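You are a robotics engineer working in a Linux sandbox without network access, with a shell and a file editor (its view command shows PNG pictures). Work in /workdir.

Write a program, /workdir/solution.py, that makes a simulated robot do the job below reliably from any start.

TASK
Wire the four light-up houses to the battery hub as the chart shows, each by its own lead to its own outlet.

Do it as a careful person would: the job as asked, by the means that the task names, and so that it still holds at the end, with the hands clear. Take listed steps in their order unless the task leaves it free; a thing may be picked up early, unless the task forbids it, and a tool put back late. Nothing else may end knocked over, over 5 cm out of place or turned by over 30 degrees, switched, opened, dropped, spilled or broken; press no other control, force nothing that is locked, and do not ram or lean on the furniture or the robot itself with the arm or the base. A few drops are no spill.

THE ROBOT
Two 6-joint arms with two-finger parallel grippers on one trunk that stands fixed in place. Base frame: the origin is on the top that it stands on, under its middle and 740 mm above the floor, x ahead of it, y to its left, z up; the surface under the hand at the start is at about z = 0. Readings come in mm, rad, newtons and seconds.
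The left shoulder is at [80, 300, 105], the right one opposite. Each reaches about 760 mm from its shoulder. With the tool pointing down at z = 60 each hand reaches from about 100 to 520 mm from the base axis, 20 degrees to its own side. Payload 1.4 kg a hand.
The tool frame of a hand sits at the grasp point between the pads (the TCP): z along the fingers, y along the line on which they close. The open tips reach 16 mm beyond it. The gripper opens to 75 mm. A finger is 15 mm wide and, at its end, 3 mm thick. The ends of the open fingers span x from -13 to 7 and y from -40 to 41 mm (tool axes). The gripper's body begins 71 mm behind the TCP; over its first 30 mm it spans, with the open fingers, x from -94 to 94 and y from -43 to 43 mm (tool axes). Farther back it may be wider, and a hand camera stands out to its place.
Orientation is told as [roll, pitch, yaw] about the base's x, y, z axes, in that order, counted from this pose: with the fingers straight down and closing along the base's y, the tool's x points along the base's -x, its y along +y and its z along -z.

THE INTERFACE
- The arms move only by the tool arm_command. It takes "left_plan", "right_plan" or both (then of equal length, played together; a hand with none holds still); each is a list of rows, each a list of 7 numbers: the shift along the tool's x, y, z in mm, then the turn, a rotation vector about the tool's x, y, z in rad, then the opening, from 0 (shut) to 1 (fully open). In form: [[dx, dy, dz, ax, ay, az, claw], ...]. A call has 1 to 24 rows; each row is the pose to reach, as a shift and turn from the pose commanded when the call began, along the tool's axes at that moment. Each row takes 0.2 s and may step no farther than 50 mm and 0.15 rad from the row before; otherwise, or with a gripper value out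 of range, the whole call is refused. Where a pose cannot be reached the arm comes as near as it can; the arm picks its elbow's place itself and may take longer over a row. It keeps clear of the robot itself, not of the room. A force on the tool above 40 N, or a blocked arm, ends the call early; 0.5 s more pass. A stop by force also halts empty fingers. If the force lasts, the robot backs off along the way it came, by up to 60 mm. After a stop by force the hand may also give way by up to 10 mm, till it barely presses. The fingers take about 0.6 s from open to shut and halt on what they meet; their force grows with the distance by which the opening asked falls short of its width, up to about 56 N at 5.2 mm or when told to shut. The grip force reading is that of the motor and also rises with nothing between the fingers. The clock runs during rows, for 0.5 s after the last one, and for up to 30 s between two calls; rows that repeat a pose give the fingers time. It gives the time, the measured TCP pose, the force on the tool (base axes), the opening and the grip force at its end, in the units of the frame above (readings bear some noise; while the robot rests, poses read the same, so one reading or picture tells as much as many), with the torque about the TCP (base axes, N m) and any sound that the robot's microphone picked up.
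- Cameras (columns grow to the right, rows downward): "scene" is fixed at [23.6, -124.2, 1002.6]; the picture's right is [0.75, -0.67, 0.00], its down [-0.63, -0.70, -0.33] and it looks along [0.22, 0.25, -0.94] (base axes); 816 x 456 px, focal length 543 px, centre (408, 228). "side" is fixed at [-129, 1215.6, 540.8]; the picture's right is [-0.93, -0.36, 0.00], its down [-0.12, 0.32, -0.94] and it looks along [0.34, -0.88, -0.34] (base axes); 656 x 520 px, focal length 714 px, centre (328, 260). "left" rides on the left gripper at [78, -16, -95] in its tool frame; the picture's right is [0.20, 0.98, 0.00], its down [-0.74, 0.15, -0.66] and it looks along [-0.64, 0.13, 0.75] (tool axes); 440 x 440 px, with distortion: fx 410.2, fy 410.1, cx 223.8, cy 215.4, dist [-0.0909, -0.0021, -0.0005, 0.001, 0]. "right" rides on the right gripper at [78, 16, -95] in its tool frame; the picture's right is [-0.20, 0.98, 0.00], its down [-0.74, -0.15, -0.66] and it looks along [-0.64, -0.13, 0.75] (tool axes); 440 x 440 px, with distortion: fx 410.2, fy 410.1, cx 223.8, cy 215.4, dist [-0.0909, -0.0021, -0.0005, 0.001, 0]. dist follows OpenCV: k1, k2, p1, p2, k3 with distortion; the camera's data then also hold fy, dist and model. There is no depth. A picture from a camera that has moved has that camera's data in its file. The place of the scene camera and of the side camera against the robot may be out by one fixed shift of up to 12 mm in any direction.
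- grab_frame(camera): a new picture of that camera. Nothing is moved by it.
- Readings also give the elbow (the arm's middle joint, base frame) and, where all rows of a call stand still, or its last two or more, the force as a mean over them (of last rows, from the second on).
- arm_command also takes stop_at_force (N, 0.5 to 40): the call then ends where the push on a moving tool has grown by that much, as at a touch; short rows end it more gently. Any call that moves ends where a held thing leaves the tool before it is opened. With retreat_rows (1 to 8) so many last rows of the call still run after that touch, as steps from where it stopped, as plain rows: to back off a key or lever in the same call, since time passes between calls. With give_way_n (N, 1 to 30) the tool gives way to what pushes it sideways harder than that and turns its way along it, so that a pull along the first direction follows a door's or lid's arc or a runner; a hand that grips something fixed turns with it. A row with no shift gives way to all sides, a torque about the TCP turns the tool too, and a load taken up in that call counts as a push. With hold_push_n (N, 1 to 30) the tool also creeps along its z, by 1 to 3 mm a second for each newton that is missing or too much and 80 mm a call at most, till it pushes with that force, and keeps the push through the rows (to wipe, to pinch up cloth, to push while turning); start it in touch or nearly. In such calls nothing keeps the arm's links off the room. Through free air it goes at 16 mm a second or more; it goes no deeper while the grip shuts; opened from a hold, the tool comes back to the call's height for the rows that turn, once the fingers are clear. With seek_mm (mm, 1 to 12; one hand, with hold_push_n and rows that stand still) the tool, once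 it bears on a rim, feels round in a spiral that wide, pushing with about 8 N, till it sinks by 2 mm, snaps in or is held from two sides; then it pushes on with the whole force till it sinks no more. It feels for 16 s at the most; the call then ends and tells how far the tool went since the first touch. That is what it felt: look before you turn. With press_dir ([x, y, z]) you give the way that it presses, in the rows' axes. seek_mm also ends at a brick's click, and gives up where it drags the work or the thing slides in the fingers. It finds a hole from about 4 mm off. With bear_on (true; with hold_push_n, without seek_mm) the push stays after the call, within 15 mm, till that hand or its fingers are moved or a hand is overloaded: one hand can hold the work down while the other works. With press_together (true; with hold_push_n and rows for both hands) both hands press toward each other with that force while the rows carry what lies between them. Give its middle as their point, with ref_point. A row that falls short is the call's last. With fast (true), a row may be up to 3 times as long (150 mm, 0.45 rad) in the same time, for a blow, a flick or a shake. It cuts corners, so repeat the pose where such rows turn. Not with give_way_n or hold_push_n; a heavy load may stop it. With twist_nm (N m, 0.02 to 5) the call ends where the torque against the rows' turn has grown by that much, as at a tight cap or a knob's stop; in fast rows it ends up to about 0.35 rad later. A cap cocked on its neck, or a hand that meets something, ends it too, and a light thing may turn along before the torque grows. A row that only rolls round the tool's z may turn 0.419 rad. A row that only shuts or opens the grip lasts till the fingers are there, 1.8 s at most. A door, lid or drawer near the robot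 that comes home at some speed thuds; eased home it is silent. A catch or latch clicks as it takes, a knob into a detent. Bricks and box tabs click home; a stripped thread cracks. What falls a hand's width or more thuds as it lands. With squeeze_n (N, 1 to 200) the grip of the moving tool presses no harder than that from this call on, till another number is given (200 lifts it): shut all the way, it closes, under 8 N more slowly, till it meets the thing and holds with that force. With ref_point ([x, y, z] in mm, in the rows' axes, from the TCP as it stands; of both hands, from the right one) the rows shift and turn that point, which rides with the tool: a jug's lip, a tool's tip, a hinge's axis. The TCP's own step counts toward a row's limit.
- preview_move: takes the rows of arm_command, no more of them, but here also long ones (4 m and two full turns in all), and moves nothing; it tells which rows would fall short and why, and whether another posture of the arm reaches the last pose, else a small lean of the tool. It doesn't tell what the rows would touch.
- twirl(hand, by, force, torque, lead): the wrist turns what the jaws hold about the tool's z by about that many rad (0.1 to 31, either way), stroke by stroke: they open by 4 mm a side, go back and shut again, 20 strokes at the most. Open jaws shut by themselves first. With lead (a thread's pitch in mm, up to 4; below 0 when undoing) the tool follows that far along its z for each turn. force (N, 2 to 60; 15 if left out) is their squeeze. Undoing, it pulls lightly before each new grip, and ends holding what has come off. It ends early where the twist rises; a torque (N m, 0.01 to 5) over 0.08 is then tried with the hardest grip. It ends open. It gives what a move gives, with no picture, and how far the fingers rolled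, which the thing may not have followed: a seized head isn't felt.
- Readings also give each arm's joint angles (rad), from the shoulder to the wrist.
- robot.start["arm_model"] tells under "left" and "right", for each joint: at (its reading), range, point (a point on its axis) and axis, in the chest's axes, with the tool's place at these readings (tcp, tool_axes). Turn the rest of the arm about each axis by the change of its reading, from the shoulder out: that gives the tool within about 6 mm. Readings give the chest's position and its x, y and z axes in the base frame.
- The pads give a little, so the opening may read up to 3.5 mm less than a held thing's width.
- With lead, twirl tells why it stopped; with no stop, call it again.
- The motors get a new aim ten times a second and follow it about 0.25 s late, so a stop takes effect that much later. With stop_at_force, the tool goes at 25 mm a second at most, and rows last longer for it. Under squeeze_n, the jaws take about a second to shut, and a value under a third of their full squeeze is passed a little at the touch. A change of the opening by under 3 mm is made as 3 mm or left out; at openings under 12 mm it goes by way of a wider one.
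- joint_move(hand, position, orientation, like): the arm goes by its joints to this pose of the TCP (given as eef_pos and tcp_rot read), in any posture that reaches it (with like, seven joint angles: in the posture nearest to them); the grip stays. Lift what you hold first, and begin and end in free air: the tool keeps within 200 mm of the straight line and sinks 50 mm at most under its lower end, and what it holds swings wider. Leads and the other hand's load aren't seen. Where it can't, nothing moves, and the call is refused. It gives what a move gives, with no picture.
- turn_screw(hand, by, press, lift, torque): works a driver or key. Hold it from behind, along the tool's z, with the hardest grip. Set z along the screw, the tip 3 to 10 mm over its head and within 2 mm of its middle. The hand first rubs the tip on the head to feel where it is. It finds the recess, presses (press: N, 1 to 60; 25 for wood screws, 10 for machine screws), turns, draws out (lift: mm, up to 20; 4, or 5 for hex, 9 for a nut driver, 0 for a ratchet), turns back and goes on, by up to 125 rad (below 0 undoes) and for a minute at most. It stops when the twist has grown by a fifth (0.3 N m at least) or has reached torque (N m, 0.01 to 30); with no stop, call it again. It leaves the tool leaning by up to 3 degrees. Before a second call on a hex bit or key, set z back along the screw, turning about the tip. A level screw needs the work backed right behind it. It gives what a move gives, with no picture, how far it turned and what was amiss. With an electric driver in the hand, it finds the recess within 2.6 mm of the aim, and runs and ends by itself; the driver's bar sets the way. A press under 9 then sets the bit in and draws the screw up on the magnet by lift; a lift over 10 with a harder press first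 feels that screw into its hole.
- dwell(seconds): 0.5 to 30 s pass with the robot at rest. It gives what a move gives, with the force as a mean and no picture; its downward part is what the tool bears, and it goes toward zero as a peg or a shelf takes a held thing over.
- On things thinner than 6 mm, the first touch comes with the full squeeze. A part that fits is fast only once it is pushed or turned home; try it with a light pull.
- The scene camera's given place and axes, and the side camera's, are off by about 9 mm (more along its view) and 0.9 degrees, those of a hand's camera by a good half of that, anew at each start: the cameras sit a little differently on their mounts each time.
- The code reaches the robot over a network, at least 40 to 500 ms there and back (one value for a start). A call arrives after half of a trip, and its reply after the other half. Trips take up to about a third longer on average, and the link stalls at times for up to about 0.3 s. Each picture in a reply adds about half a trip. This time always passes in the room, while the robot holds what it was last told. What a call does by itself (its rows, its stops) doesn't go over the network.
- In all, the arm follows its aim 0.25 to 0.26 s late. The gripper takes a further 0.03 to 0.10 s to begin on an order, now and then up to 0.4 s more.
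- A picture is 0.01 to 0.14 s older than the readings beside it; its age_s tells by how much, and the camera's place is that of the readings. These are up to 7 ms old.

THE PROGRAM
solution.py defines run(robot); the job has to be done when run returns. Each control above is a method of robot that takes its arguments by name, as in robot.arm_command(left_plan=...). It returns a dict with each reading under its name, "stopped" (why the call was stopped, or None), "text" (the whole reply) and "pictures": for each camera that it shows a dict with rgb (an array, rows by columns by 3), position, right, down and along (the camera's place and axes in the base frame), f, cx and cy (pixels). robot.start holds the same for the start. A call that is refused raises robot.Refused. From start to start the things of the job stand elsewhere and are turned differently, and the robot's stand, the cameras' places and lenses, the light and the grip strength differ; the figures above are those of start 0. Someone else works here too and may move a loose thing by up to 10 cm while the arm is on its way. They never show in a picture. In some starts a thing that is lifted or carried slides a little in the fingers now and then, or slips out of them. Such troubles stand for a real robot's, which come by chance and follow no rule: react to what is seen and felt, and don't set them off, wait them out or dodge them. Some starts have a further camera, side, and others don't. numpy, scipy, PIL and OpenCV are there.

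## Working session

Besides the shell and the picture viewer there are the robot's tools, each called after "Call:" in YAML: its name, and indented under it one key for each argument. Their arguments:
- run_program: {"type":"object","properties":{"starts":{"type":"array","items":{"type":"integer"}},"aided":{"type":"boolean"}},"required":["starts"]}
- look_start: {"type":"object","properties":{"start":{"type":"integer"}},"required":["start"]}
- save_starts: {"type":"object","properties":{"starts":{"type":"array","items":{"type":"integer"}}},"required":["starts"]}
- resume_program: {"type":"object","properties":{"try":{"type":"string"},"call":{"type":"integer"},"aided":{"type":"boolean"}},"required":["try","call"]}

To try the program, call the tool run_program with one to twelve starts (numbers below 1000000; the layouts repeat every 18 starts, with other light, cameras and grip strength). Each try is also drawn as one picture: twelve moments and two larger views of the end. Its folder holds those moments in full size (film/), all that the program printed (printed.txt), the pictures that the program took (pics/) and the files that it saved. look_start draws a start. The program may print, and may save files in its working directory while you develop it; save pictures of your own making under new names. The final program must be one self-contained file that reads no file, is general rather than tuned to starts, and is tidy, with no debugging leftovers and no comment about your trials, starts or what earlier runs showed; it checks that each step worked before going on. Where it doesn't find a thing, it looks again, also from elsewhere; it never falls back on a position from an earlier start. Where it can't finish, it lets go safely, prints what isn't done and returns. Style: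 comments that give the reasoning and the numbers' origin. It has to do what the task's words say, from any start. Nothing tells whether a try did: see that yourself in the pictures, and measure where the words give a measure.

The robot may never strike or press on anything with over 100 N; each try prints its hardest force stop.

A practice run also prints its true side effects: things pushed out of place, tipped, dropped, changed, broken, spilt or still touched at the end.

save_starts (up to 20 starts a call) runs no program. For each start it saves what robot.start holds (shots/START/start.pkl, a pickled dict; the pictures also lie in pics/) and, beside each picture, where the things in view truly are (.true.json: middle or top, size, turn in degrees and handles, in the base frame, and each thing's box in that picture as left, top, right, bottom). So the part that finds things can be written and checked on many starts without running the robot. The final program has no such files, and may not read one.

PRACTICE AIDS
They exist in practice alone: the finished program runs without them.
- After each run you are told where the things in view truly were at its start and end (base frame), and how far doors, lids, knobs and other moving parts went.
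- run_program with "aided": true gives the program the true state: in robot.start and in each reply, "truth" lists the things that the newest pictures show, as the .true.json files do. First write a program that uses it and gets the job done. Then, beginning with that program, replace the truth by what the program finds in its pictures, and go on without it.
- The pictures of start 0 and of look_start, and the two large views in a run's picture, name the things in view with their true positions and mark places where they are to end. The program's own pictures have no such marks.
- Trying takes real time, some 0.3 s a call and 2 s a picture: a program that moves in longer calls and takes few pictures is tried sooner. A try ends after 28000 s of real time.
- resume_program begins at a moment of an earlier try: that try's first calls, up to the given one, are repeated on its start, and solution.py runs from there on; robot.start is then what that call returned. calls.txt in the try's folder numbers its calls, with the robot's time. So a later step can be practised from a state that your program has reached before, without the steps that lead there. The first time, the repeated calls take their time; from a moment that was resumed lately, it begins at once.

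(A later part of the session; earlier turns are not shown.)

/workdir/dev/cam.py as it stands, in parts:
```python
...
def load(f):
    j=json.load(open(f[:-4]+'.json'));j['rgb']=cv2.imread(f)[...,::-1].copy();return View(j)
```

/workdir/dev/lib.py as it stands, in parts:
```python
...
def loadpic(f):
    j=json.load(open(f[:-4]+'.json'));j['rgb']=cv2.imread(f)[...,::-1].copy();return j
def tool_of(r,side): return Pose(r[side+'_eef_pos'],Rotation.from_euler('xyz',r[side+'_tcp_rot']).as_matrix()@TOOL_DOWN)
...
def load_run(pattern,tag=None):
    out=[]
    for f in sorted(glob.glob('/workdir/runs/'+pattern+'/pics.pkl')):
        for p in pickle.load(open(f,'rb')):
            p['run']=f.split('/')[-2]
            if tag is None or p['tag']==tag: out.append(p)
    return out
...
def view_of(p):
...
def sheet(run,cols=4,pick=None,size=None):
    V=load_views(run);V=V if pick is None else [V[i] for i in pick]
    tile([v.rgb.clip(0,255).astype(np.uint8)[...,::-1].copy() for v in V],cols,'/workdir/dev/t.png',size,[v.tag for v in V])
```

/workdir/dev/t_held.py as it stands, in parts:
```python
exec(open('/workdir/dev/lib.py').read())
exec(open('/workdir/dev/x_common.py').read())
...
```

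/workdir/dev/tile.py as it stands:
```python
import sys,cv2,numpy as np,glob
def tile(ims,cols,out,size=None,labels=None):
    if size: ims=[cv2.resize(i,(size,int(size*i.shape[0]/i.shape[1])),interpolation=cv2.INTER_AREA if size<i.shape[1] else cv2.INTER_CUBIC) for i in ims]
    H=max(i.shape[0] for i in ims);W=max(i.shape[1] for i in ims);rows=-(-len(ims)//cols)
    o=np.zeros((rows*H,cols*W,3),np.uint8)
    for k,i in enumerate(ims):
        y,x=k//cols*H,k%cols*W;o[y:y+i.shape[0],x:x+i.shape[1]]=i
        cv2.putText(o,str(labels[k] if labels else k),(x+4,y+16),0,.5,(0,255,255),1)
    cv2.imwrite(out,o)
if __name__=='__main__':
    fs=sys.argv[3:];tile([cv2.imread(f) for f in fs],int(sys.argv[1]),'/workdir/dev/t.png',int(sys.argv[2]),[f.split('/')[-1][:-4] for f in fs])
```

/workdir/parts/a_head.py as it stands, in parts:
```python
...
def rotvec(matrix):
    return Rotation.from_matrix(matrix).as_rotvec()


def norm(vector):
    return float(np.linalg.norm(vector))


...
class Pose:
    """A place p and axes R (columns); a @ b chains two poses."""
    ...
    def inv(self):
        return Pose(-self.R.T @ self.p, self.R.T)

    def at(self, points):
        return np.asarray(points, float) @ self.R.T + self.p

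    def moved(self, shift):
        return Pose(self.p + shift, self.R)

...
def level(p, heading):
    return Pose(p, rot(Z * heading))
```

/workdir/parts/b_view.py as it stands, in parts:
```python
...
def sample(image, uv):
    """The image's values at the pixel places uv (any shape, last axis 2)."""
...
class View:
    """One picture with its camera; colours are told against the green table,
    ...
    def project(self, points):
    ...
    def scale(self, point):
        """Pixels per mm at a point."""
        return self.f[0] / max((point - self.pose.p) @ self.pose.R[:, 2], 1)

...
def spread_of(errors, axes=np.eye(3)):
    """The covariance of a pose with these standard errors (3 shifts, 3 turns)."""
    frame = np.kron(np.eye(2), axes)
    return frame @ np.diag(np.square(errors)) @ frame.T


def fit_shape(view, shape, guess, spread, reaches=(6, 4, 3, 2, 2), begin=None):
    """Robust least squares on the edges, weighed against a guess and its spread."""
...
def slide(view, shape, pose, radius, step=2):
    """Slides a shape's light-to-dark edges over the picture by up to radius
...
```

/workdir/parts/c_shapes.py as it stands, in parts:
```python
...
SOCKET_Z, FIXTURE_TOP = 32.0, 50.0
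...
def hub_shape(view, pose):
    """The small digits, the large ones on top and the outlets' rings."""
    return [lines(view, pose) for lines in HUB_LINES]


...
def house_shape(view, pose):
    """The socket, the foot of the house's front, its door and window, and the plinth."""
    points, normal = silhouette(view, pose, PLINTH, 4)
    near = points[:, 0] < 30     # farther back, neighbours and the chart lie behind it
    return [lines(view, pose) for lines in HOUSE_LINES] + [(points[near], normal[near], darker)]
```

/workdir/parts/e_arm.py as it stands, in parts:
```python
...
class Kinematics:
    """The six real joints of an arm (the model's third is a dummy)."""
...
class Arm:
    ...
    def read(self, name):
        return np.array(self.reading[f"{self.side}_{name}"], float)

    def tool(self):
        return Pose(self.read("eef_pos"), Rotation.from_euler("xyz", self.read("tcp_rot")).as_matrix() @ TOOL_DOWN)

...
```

View /workdir/start0/pics/000_scene.png

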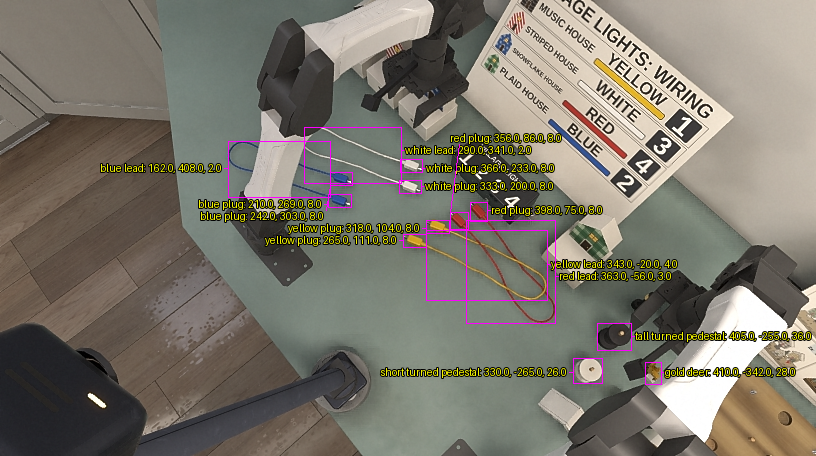

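View /workdir/dev/scenes0.png

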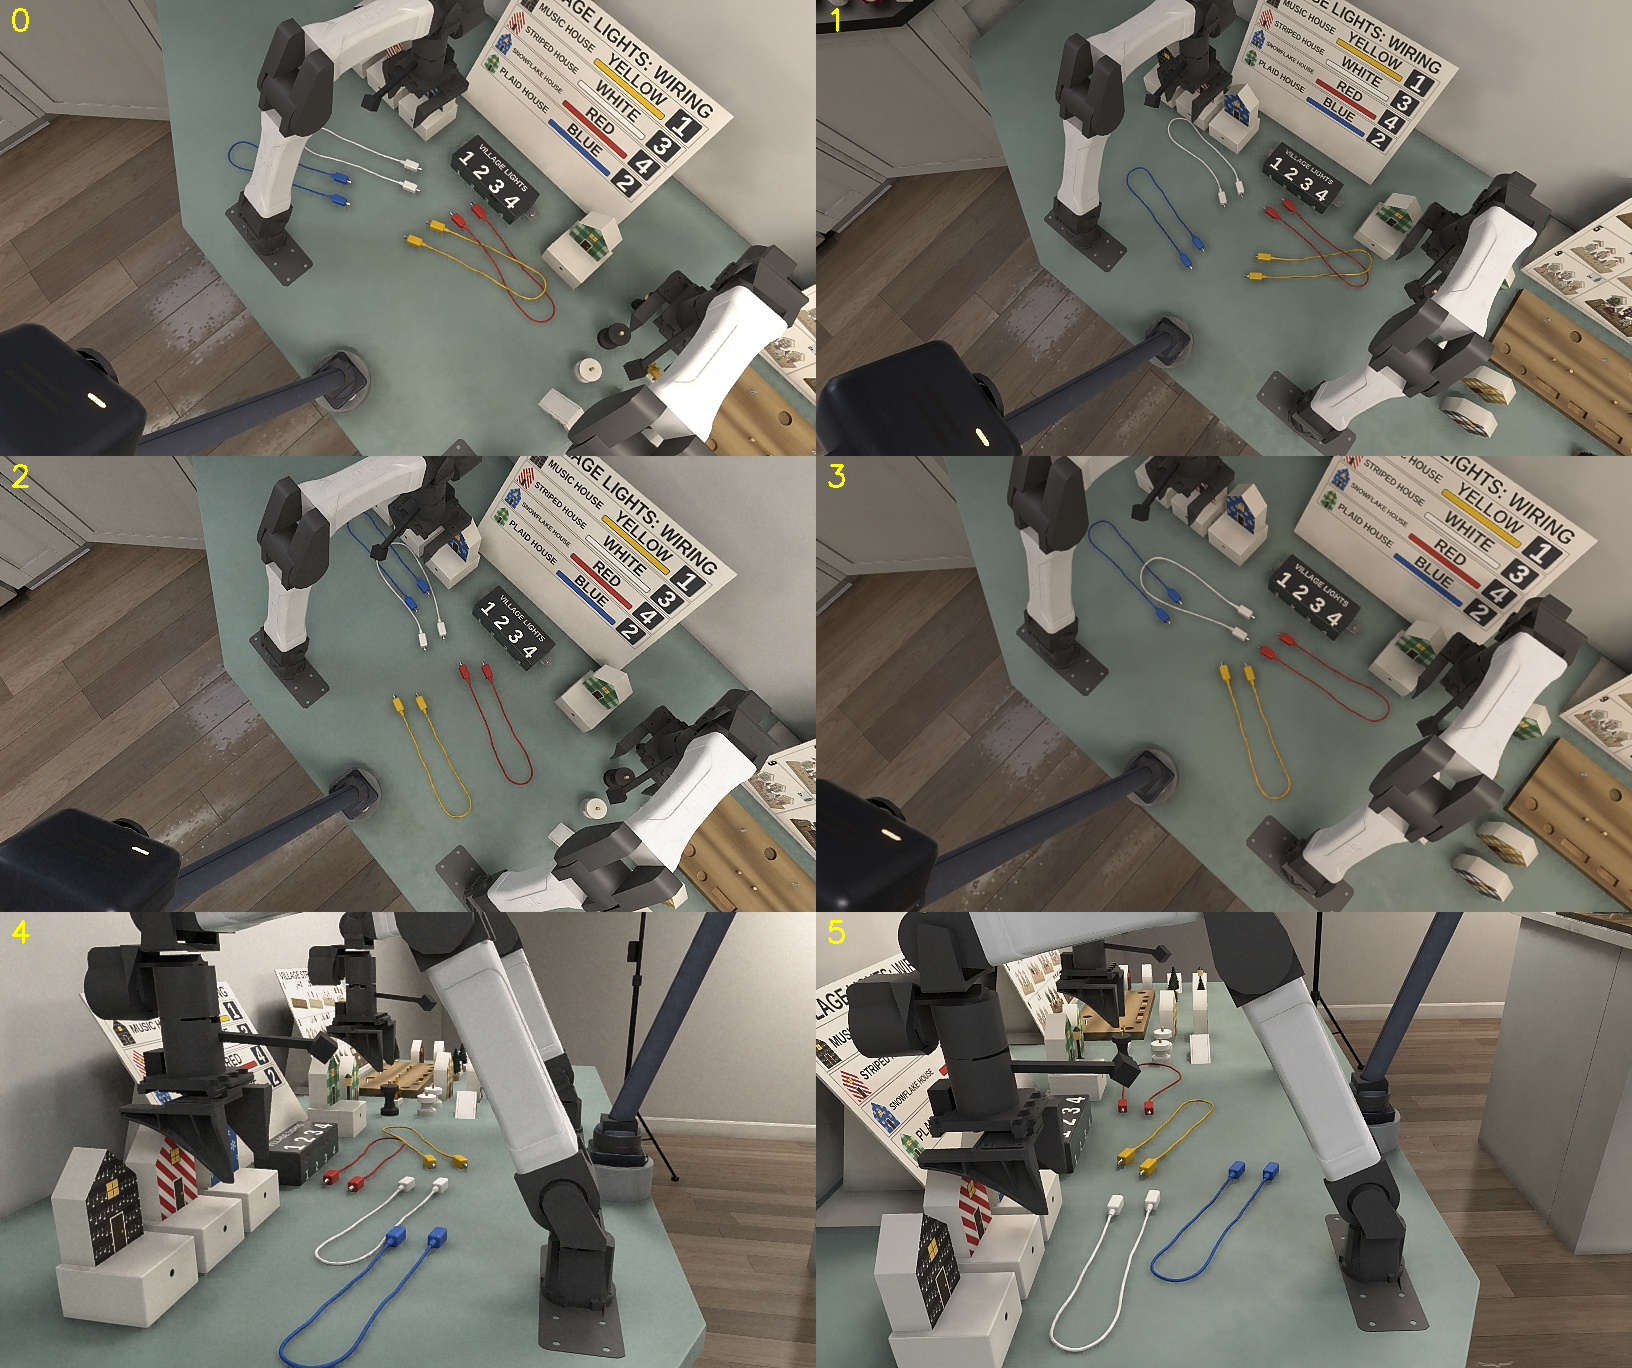

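View /workdir/dev/scenes2.png

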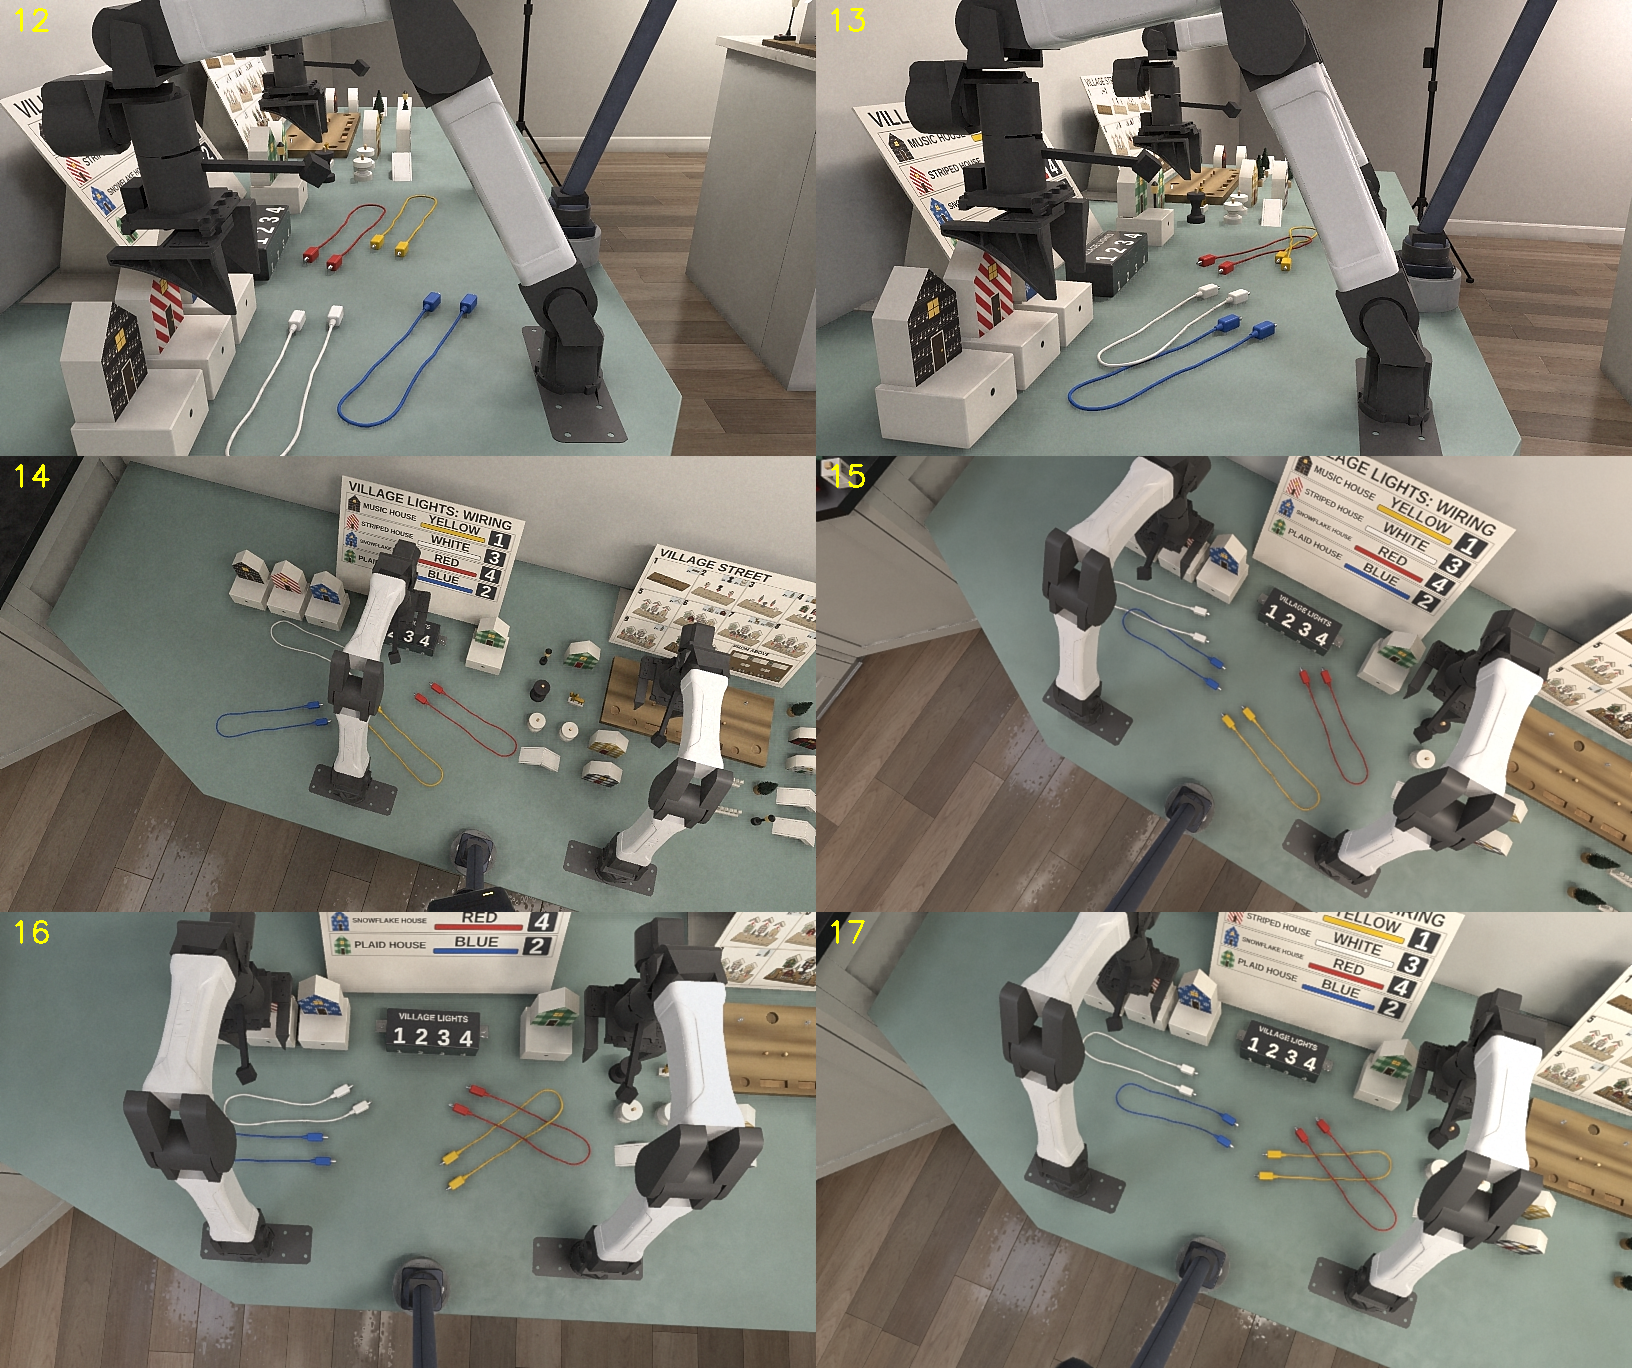

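```bash
cd /workdir && cat > dev/t1.py <<'E'
exec(open('/workdir/dev/lib.py').read())
P=load_run('007*')+load_run('008*')
from collections import Counter
print(Counter((p['run'],p['tag'],p['side']) for p in P))
c=[p for p in P if p['tag']=='chart']
for p in c:
    v=view_of(p);print(p['side'],v.tool.p,v.pose.p,v.pose.R[:,2])
tile([p['rgb'][...,::-1].copy() for p in c],3,'dev/t.png')
for s in range(18):
    T={}
    for f in glob.glob(f'shots/{s}/pics/*.true.json'):
        for t in json.load(open(f))['things']:
            if 'plug' in t['name']: T[(t['name'][0],tuple(int(x) for x in t['centre'][:2]))]=int(t['yaw'])
    print(s,' '.join(f"{k[0]}{k[1]}{v}".replace(' ','') for k,v in sorted(T.items())))
E
python3 dev/t1.py
```

```text
Counter({('008_start3', 'plug', 'left'): 6, ('007_start1', 'row', 'left'): 5, ('008_start3', 'row', 'left'): 5, ('008_start5', 'row', 'left'): 5, ('008_start6', 'row', 'left'): 5, ('008_start7', 'row', 'left'): 5, ('008_start8', 'row', 'left'): 5, ('007_start1', 'finger', 'right'): 4, ('007_start1', 'finger', 'left'): 4, ('008_start3', 'finger', 'right'): 4, ('008_start3', 'finger', 'left'): 4, ('008_start5', 'finger', 'right'): 4, ('008_start5', 'finger', 'left'): 4, ('008_start5', 'plug', 'left'): 4, ('008_start6', 'finger', 'right'): 4, ('008_start6', 'finger', 'left'): 4, ('008_start7', 'finger', 'right'): 4, ('008_start7', 'finger', 'left'): 4, ('008_start7', 'plug', 'left'): 4, ('008_start8', 'finger', 'right'): 4, ('008_start8', 'finger', 'left'): 4, ('008_start8', 'plug', 'left'): 4, ('007_start1', 'row', 'right'): 3, ('007_start1', 'near', 'left'): 3, ('008_start3', 'row', 'right'): 3, ('008_start5', 'row', 'right'): 3, ('008_start6', 'row', 'right'): 3, ('008_start7', 'row', 'right'): 3, ('008_start8', 'row', 'right'): 3, ('007_start1',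 'chart', 'left'): 2, ('008_start6', 'plug', 'left'): 2})
left [249.14  99.84 200.67] [134.47  84.96 227.6 ] [ 0.98  0.14 -0.17]
left [249.08  99.73 200.42] [134.36  84.97 227.2 ] [ 0.98  0.14 -0.17]
0 b(210,269)-66 b(242,303)-69 r(356,86)-89 r(398,75)49 w(333,200)-78 w(366,233)-62 y(265,111)140 y(318,104)-110
1 b(153,85)-108 b(200,89)-111 r(357,6)-167 r(396,-14)-171 w(316,113)-127 w(360,99)-140 y(220,-53)-140 y(265,-42)-96
2 b(340,234)-99 b(385,247)-102 r(326,48)-104 r(363,18)-120 w(306,155)-119 w(352,148)-108 y(178,84)-109 y(215,56)-88
3 b(244,201)-100 b(290,212)-116 r(322,-3)-77 r(367,-14)-93 w(315,62)-82 w(356,84)-73 y(237,32)-125 y(267,-5)-103
4 b(209,222)-104 b(255,229)-107 r(348,76)-109 r(390,57)-75 w(233,57)-117 w(279,63)-100 y(220,-53)-49 y(265,-43)-62
5 b(151,101)-120 b(198,96)-123 r(335,-119)-96 r(381,-130)-89 w(308,169)-112 w(354,178)-95 y(321,83)-117 y(355,51)-95
6 b(250,169)-72 b(286,200)-74 r(322,-58)89 r(368,-67)-89 w(338,137)-118 w(384,131)-125 y(333,23)-68 y(374,0)24
7 b(247,151)-91 b(290,169)-94 r(351,-18)-85 r(395,-34)-101 w(353,108)-95 w(394,130)-79 y(209,33)-93 y(253,17)-71
8 b(189,146)41 b(237,139)-96 r(327,-70)-89 r(369,-89)-105 w(265,67)43 w(308,93)-78 y(200,-71)-117 y(234,-103)-96
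9 b(174,127)-121 b(220,120)-124 r(260,-28)-74 r(306,-24)-73 w(349,53)-102 w(392,70)-86 y(245,-93)-98 y(288,-112)-76
10 b(217,192)-111 b(264,193)73 r(339,-1)-70 r(386,0)-66 w(243,49)-80 w(283,73)-80 y(245,-133)-55 y(291,-137)-85
11 b(318,180)100 b(365,176)106 r(342,-43)-73 r(389,-51)-89 w(253,115)-125 w(298,102)-132 y(206,-25)-115 y(241,-56)-94
12 b(155,158)-118 b(201,154)-121 r(340,41)-100 r(378,14)-116 w(320,189)-109 w(366,200)-93 y(243,-5)-108 y(282,-32)-86
13 b(204,164)-127 b(249,152)-131 r(290,-57)-145 r(327,-86)119 w(252,62)-127 w(297,49)-125 y(198,-94)-98 y(209,-127)-10
14 b(190,421)-69 b(224,454)-72 r(313,211)-104 r(349,182)-120 w(317,394)-120 w(363,386)-126 y(234,347)-123 y(265,311)-101
15 b(247,95)-151 b(292,110)-161 r(363,-71)-123 r(387,-111)-140 w(322,172)8 w(376,204)-36 y(194,24)-113 y(230,-6)-92
16 b(213,189)-91 b(256,206)-94 r(321,-59)-104 r(358,-89)-121 w(316,126)-54 w(345,163)-63 y(185,-57)-122 y(230,-43)-122
17 b(241,49)-110 b(287,56)-114 r(308,-94)-126 r(342,-129)-139 w(314,161)-106 w(358,175)-89 y(203,-54)37 y(250,-54)52
```

View /workdir/dev/t.png

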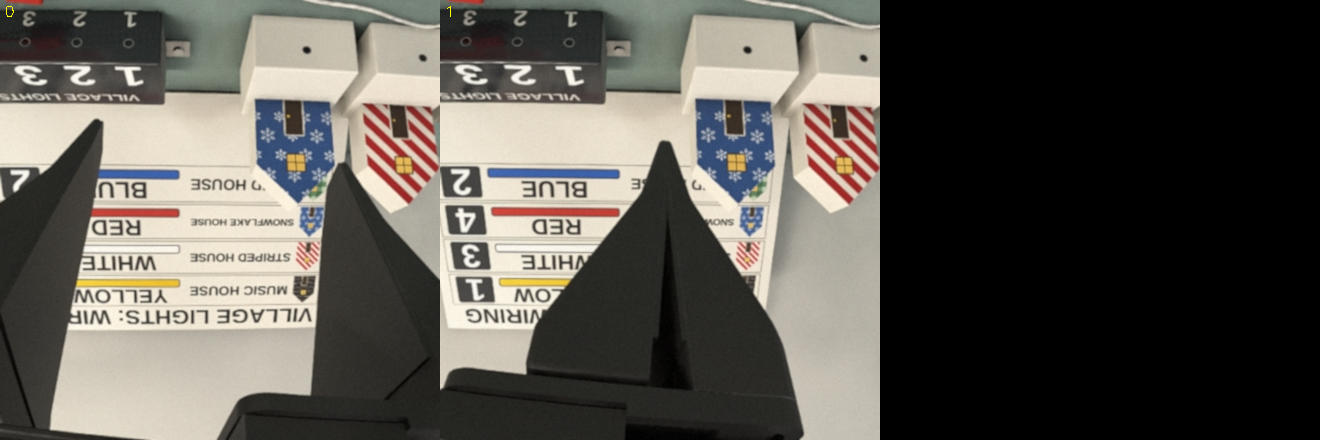

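```bash
cd /workdir && cat > dev/t1.py <<'E'
exec(open('/workdir/dev/lib.py').read())
c=load_run('007*','chart')
def search(view,shape,guess):
    tries=[]
    for z in (-24,-12,0,12,24):
        for h in (-.07,0,.07):
            pose=level(guess.p,guess.heading+h);c=pose.at([0,0,SOCKET_Z]);ray=(c-view.pose.p)/norm(c-view.pose.p);pose=pose.moved(ray*z)
            s,d=slide(view,shape,pose,50,2);tries.append((s,pose.moved(view.pose.R[:,:2]@d/view.scale(c+ray*z))))
    tries.sort(key=lambda t:-t[0])
    return max((fit_shape(view,shape,p,spread_of([20,20,20,.06,.06,.1]),(10,8,6,4,3,2,2)) for _,p in tries[:6]),key=lambda f:f.support)
v=view_of(c[1])
def both(view,pose):
    out=hub_shape(view,pose)
    for y in (200,300):
        out+=[(P+[0,y,0],n,s) for P,n,s in house_shape(view,pose@Pose([0,y,0]))]
    return out
f=search(v,both,level([425,0,0],0));print(f.support,f.pose.p,np.degrees(rotvec(f.pose.R)))
v.pose=Pose([425,0,0])@f.pose.inv()@v.pose;print(v.pose.p)
def rect(v,x0,lean,y0=0):
    a,b=np.meshgrid(np.arange(280,-220,-.8),np.arange(360,-20,-.8))
    W=np.stack([x0+b*np.sin(lean),y0+a,b*np.cos(lean)],-1)
    return sample(v.rgb,v.project(W)).clip(0,255).astype(np.uint8)[...,::-1].copy()
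ims=[rect(v,530,.35)]
for s in (1,3,15):
    ims.append(rect(View(loadpic(f'shots/{s}/pics/000_scene.png')),530,.35))
tile(ims,2,'dev/t.png')
E
python3 dev/t1.py
```

```text
0.25022125244140625 [436.83 -28.03  26.71] [-2.8  -1.01 -0.31]
[125.57 101.34 211.02]
```

View /workdir/dev/t.png

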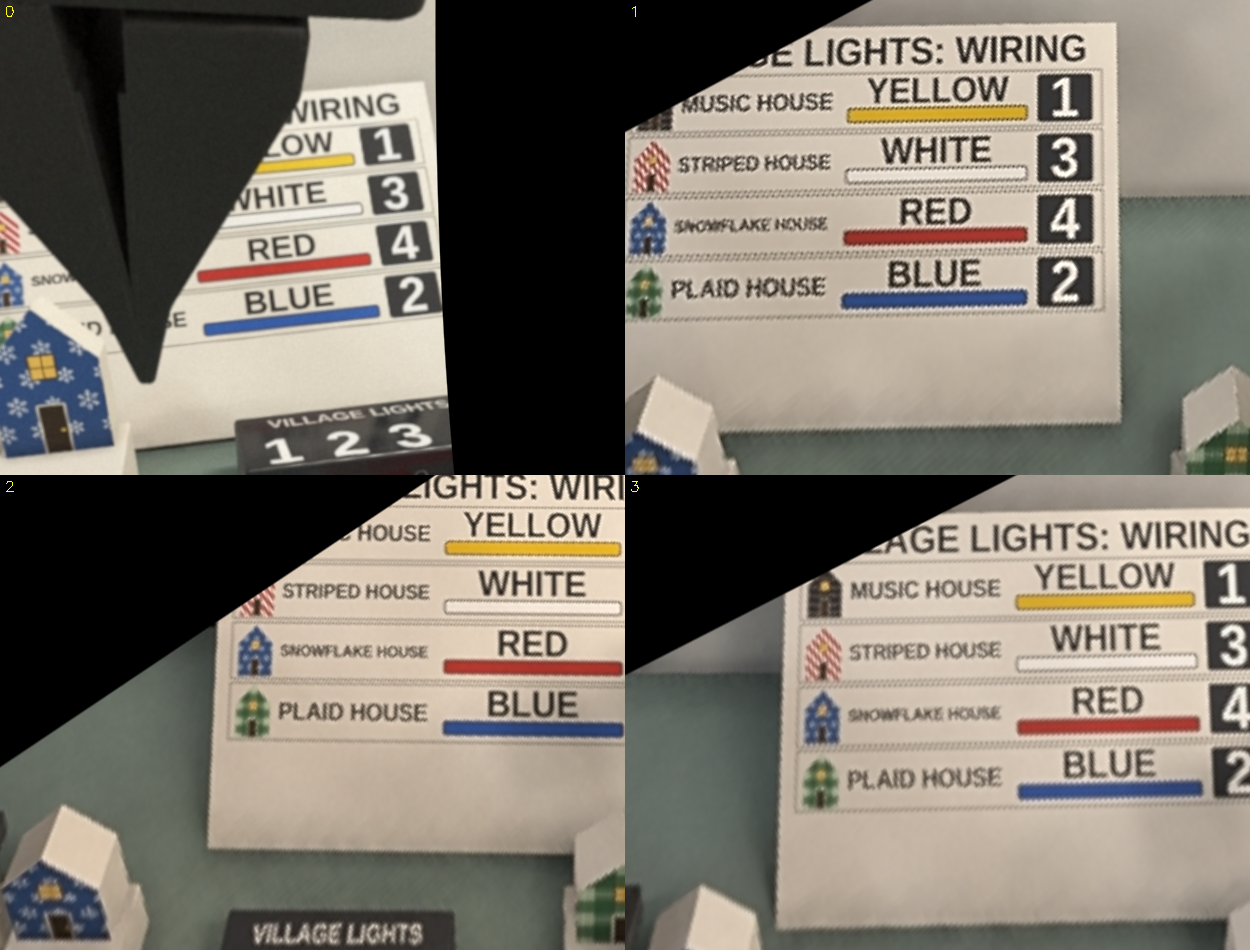

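```bash
cd /workdir && cat > dev/t1.py <<'E'
exec(open('/workdir/dev/lib.py').read())
ims=[]
for s,cam in ((12,'scene'),(5,'scene')):
    st=pickle.load(open(f'shots/{s}/start.pkl','rb'));v=View(st['pictures'][cam]);T=tool_of(st,'left')
    a,b=np.meshgrid(np.arange(-130,130,.5),np.arange(-290,30,.5))
    im=sample(v.rgb,v.project(T.at(np.stack([a,0*a,b],-1))));im=(255*(im.clip(0,255)/255)**.55).astype(np.uint8)[...,::-1].copy()
    for x in range(-100,101,50): cv2.line(im,(2*(x+130),0),(2*(x+130),640),(0,255,255),1);cv2.putText(im,str(x),(2*(x+130)+2,636),0,.4,(0,0,255))
    for z in range(-250,1,50): cv2.line(im,(0,2*(z+290)),(520,2*(z+290)),(0,255,255),1);cv2.putText(im,str(z),(2,2*(z+290)-2),0,.4,(0,0,255))
    ims.append(im)
st=pickle.load(open(f'shots/16/start.pkl','rb'));im=st['pictures']['scene']['rgb'][0:220,520:740,::-1]
ims.append(cv2.resize((255*(im/255.)**.55).astype(np.uint8),None,fx=2.4,fy=2.4,interpolation=cv2.INTER_CUBIC))
tile(ims,3,'dev/t.png')
k=Kinematics(st,'left');print(k.range,k.points,k.axes,k.home,k.tool.p)
E
python3 dev/t1.py
```

```text
[[-2.58  3.02]
 [-1.54  2.06]
 [ 0.03  3.05]
 [-1.54  1.54]
 [ 0.03  3.11]
 [-2.06  2.06]] [[ 60.  300.1  64. ]
 [ 80.  299.8 104.9]
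 [192.1 298.5 344. ]
 [444.1 295.5 352. ]
 [482.7 295.  277.5]
 [442.8 295.1 242.7]] [[ 0.    0.   -1.  ]
 [ 0.01  1.    0.  ]
 [ 0.01  1.    0.  ]
 [ 0.01  1.    0.  ]
 [ 1.   -0.01 -0.01]
 [ 0.01  0.01  1.  ]] [0.01 0.44 1.34 1.37 1.56 0.02] [397.2 293.2 112.2]
```

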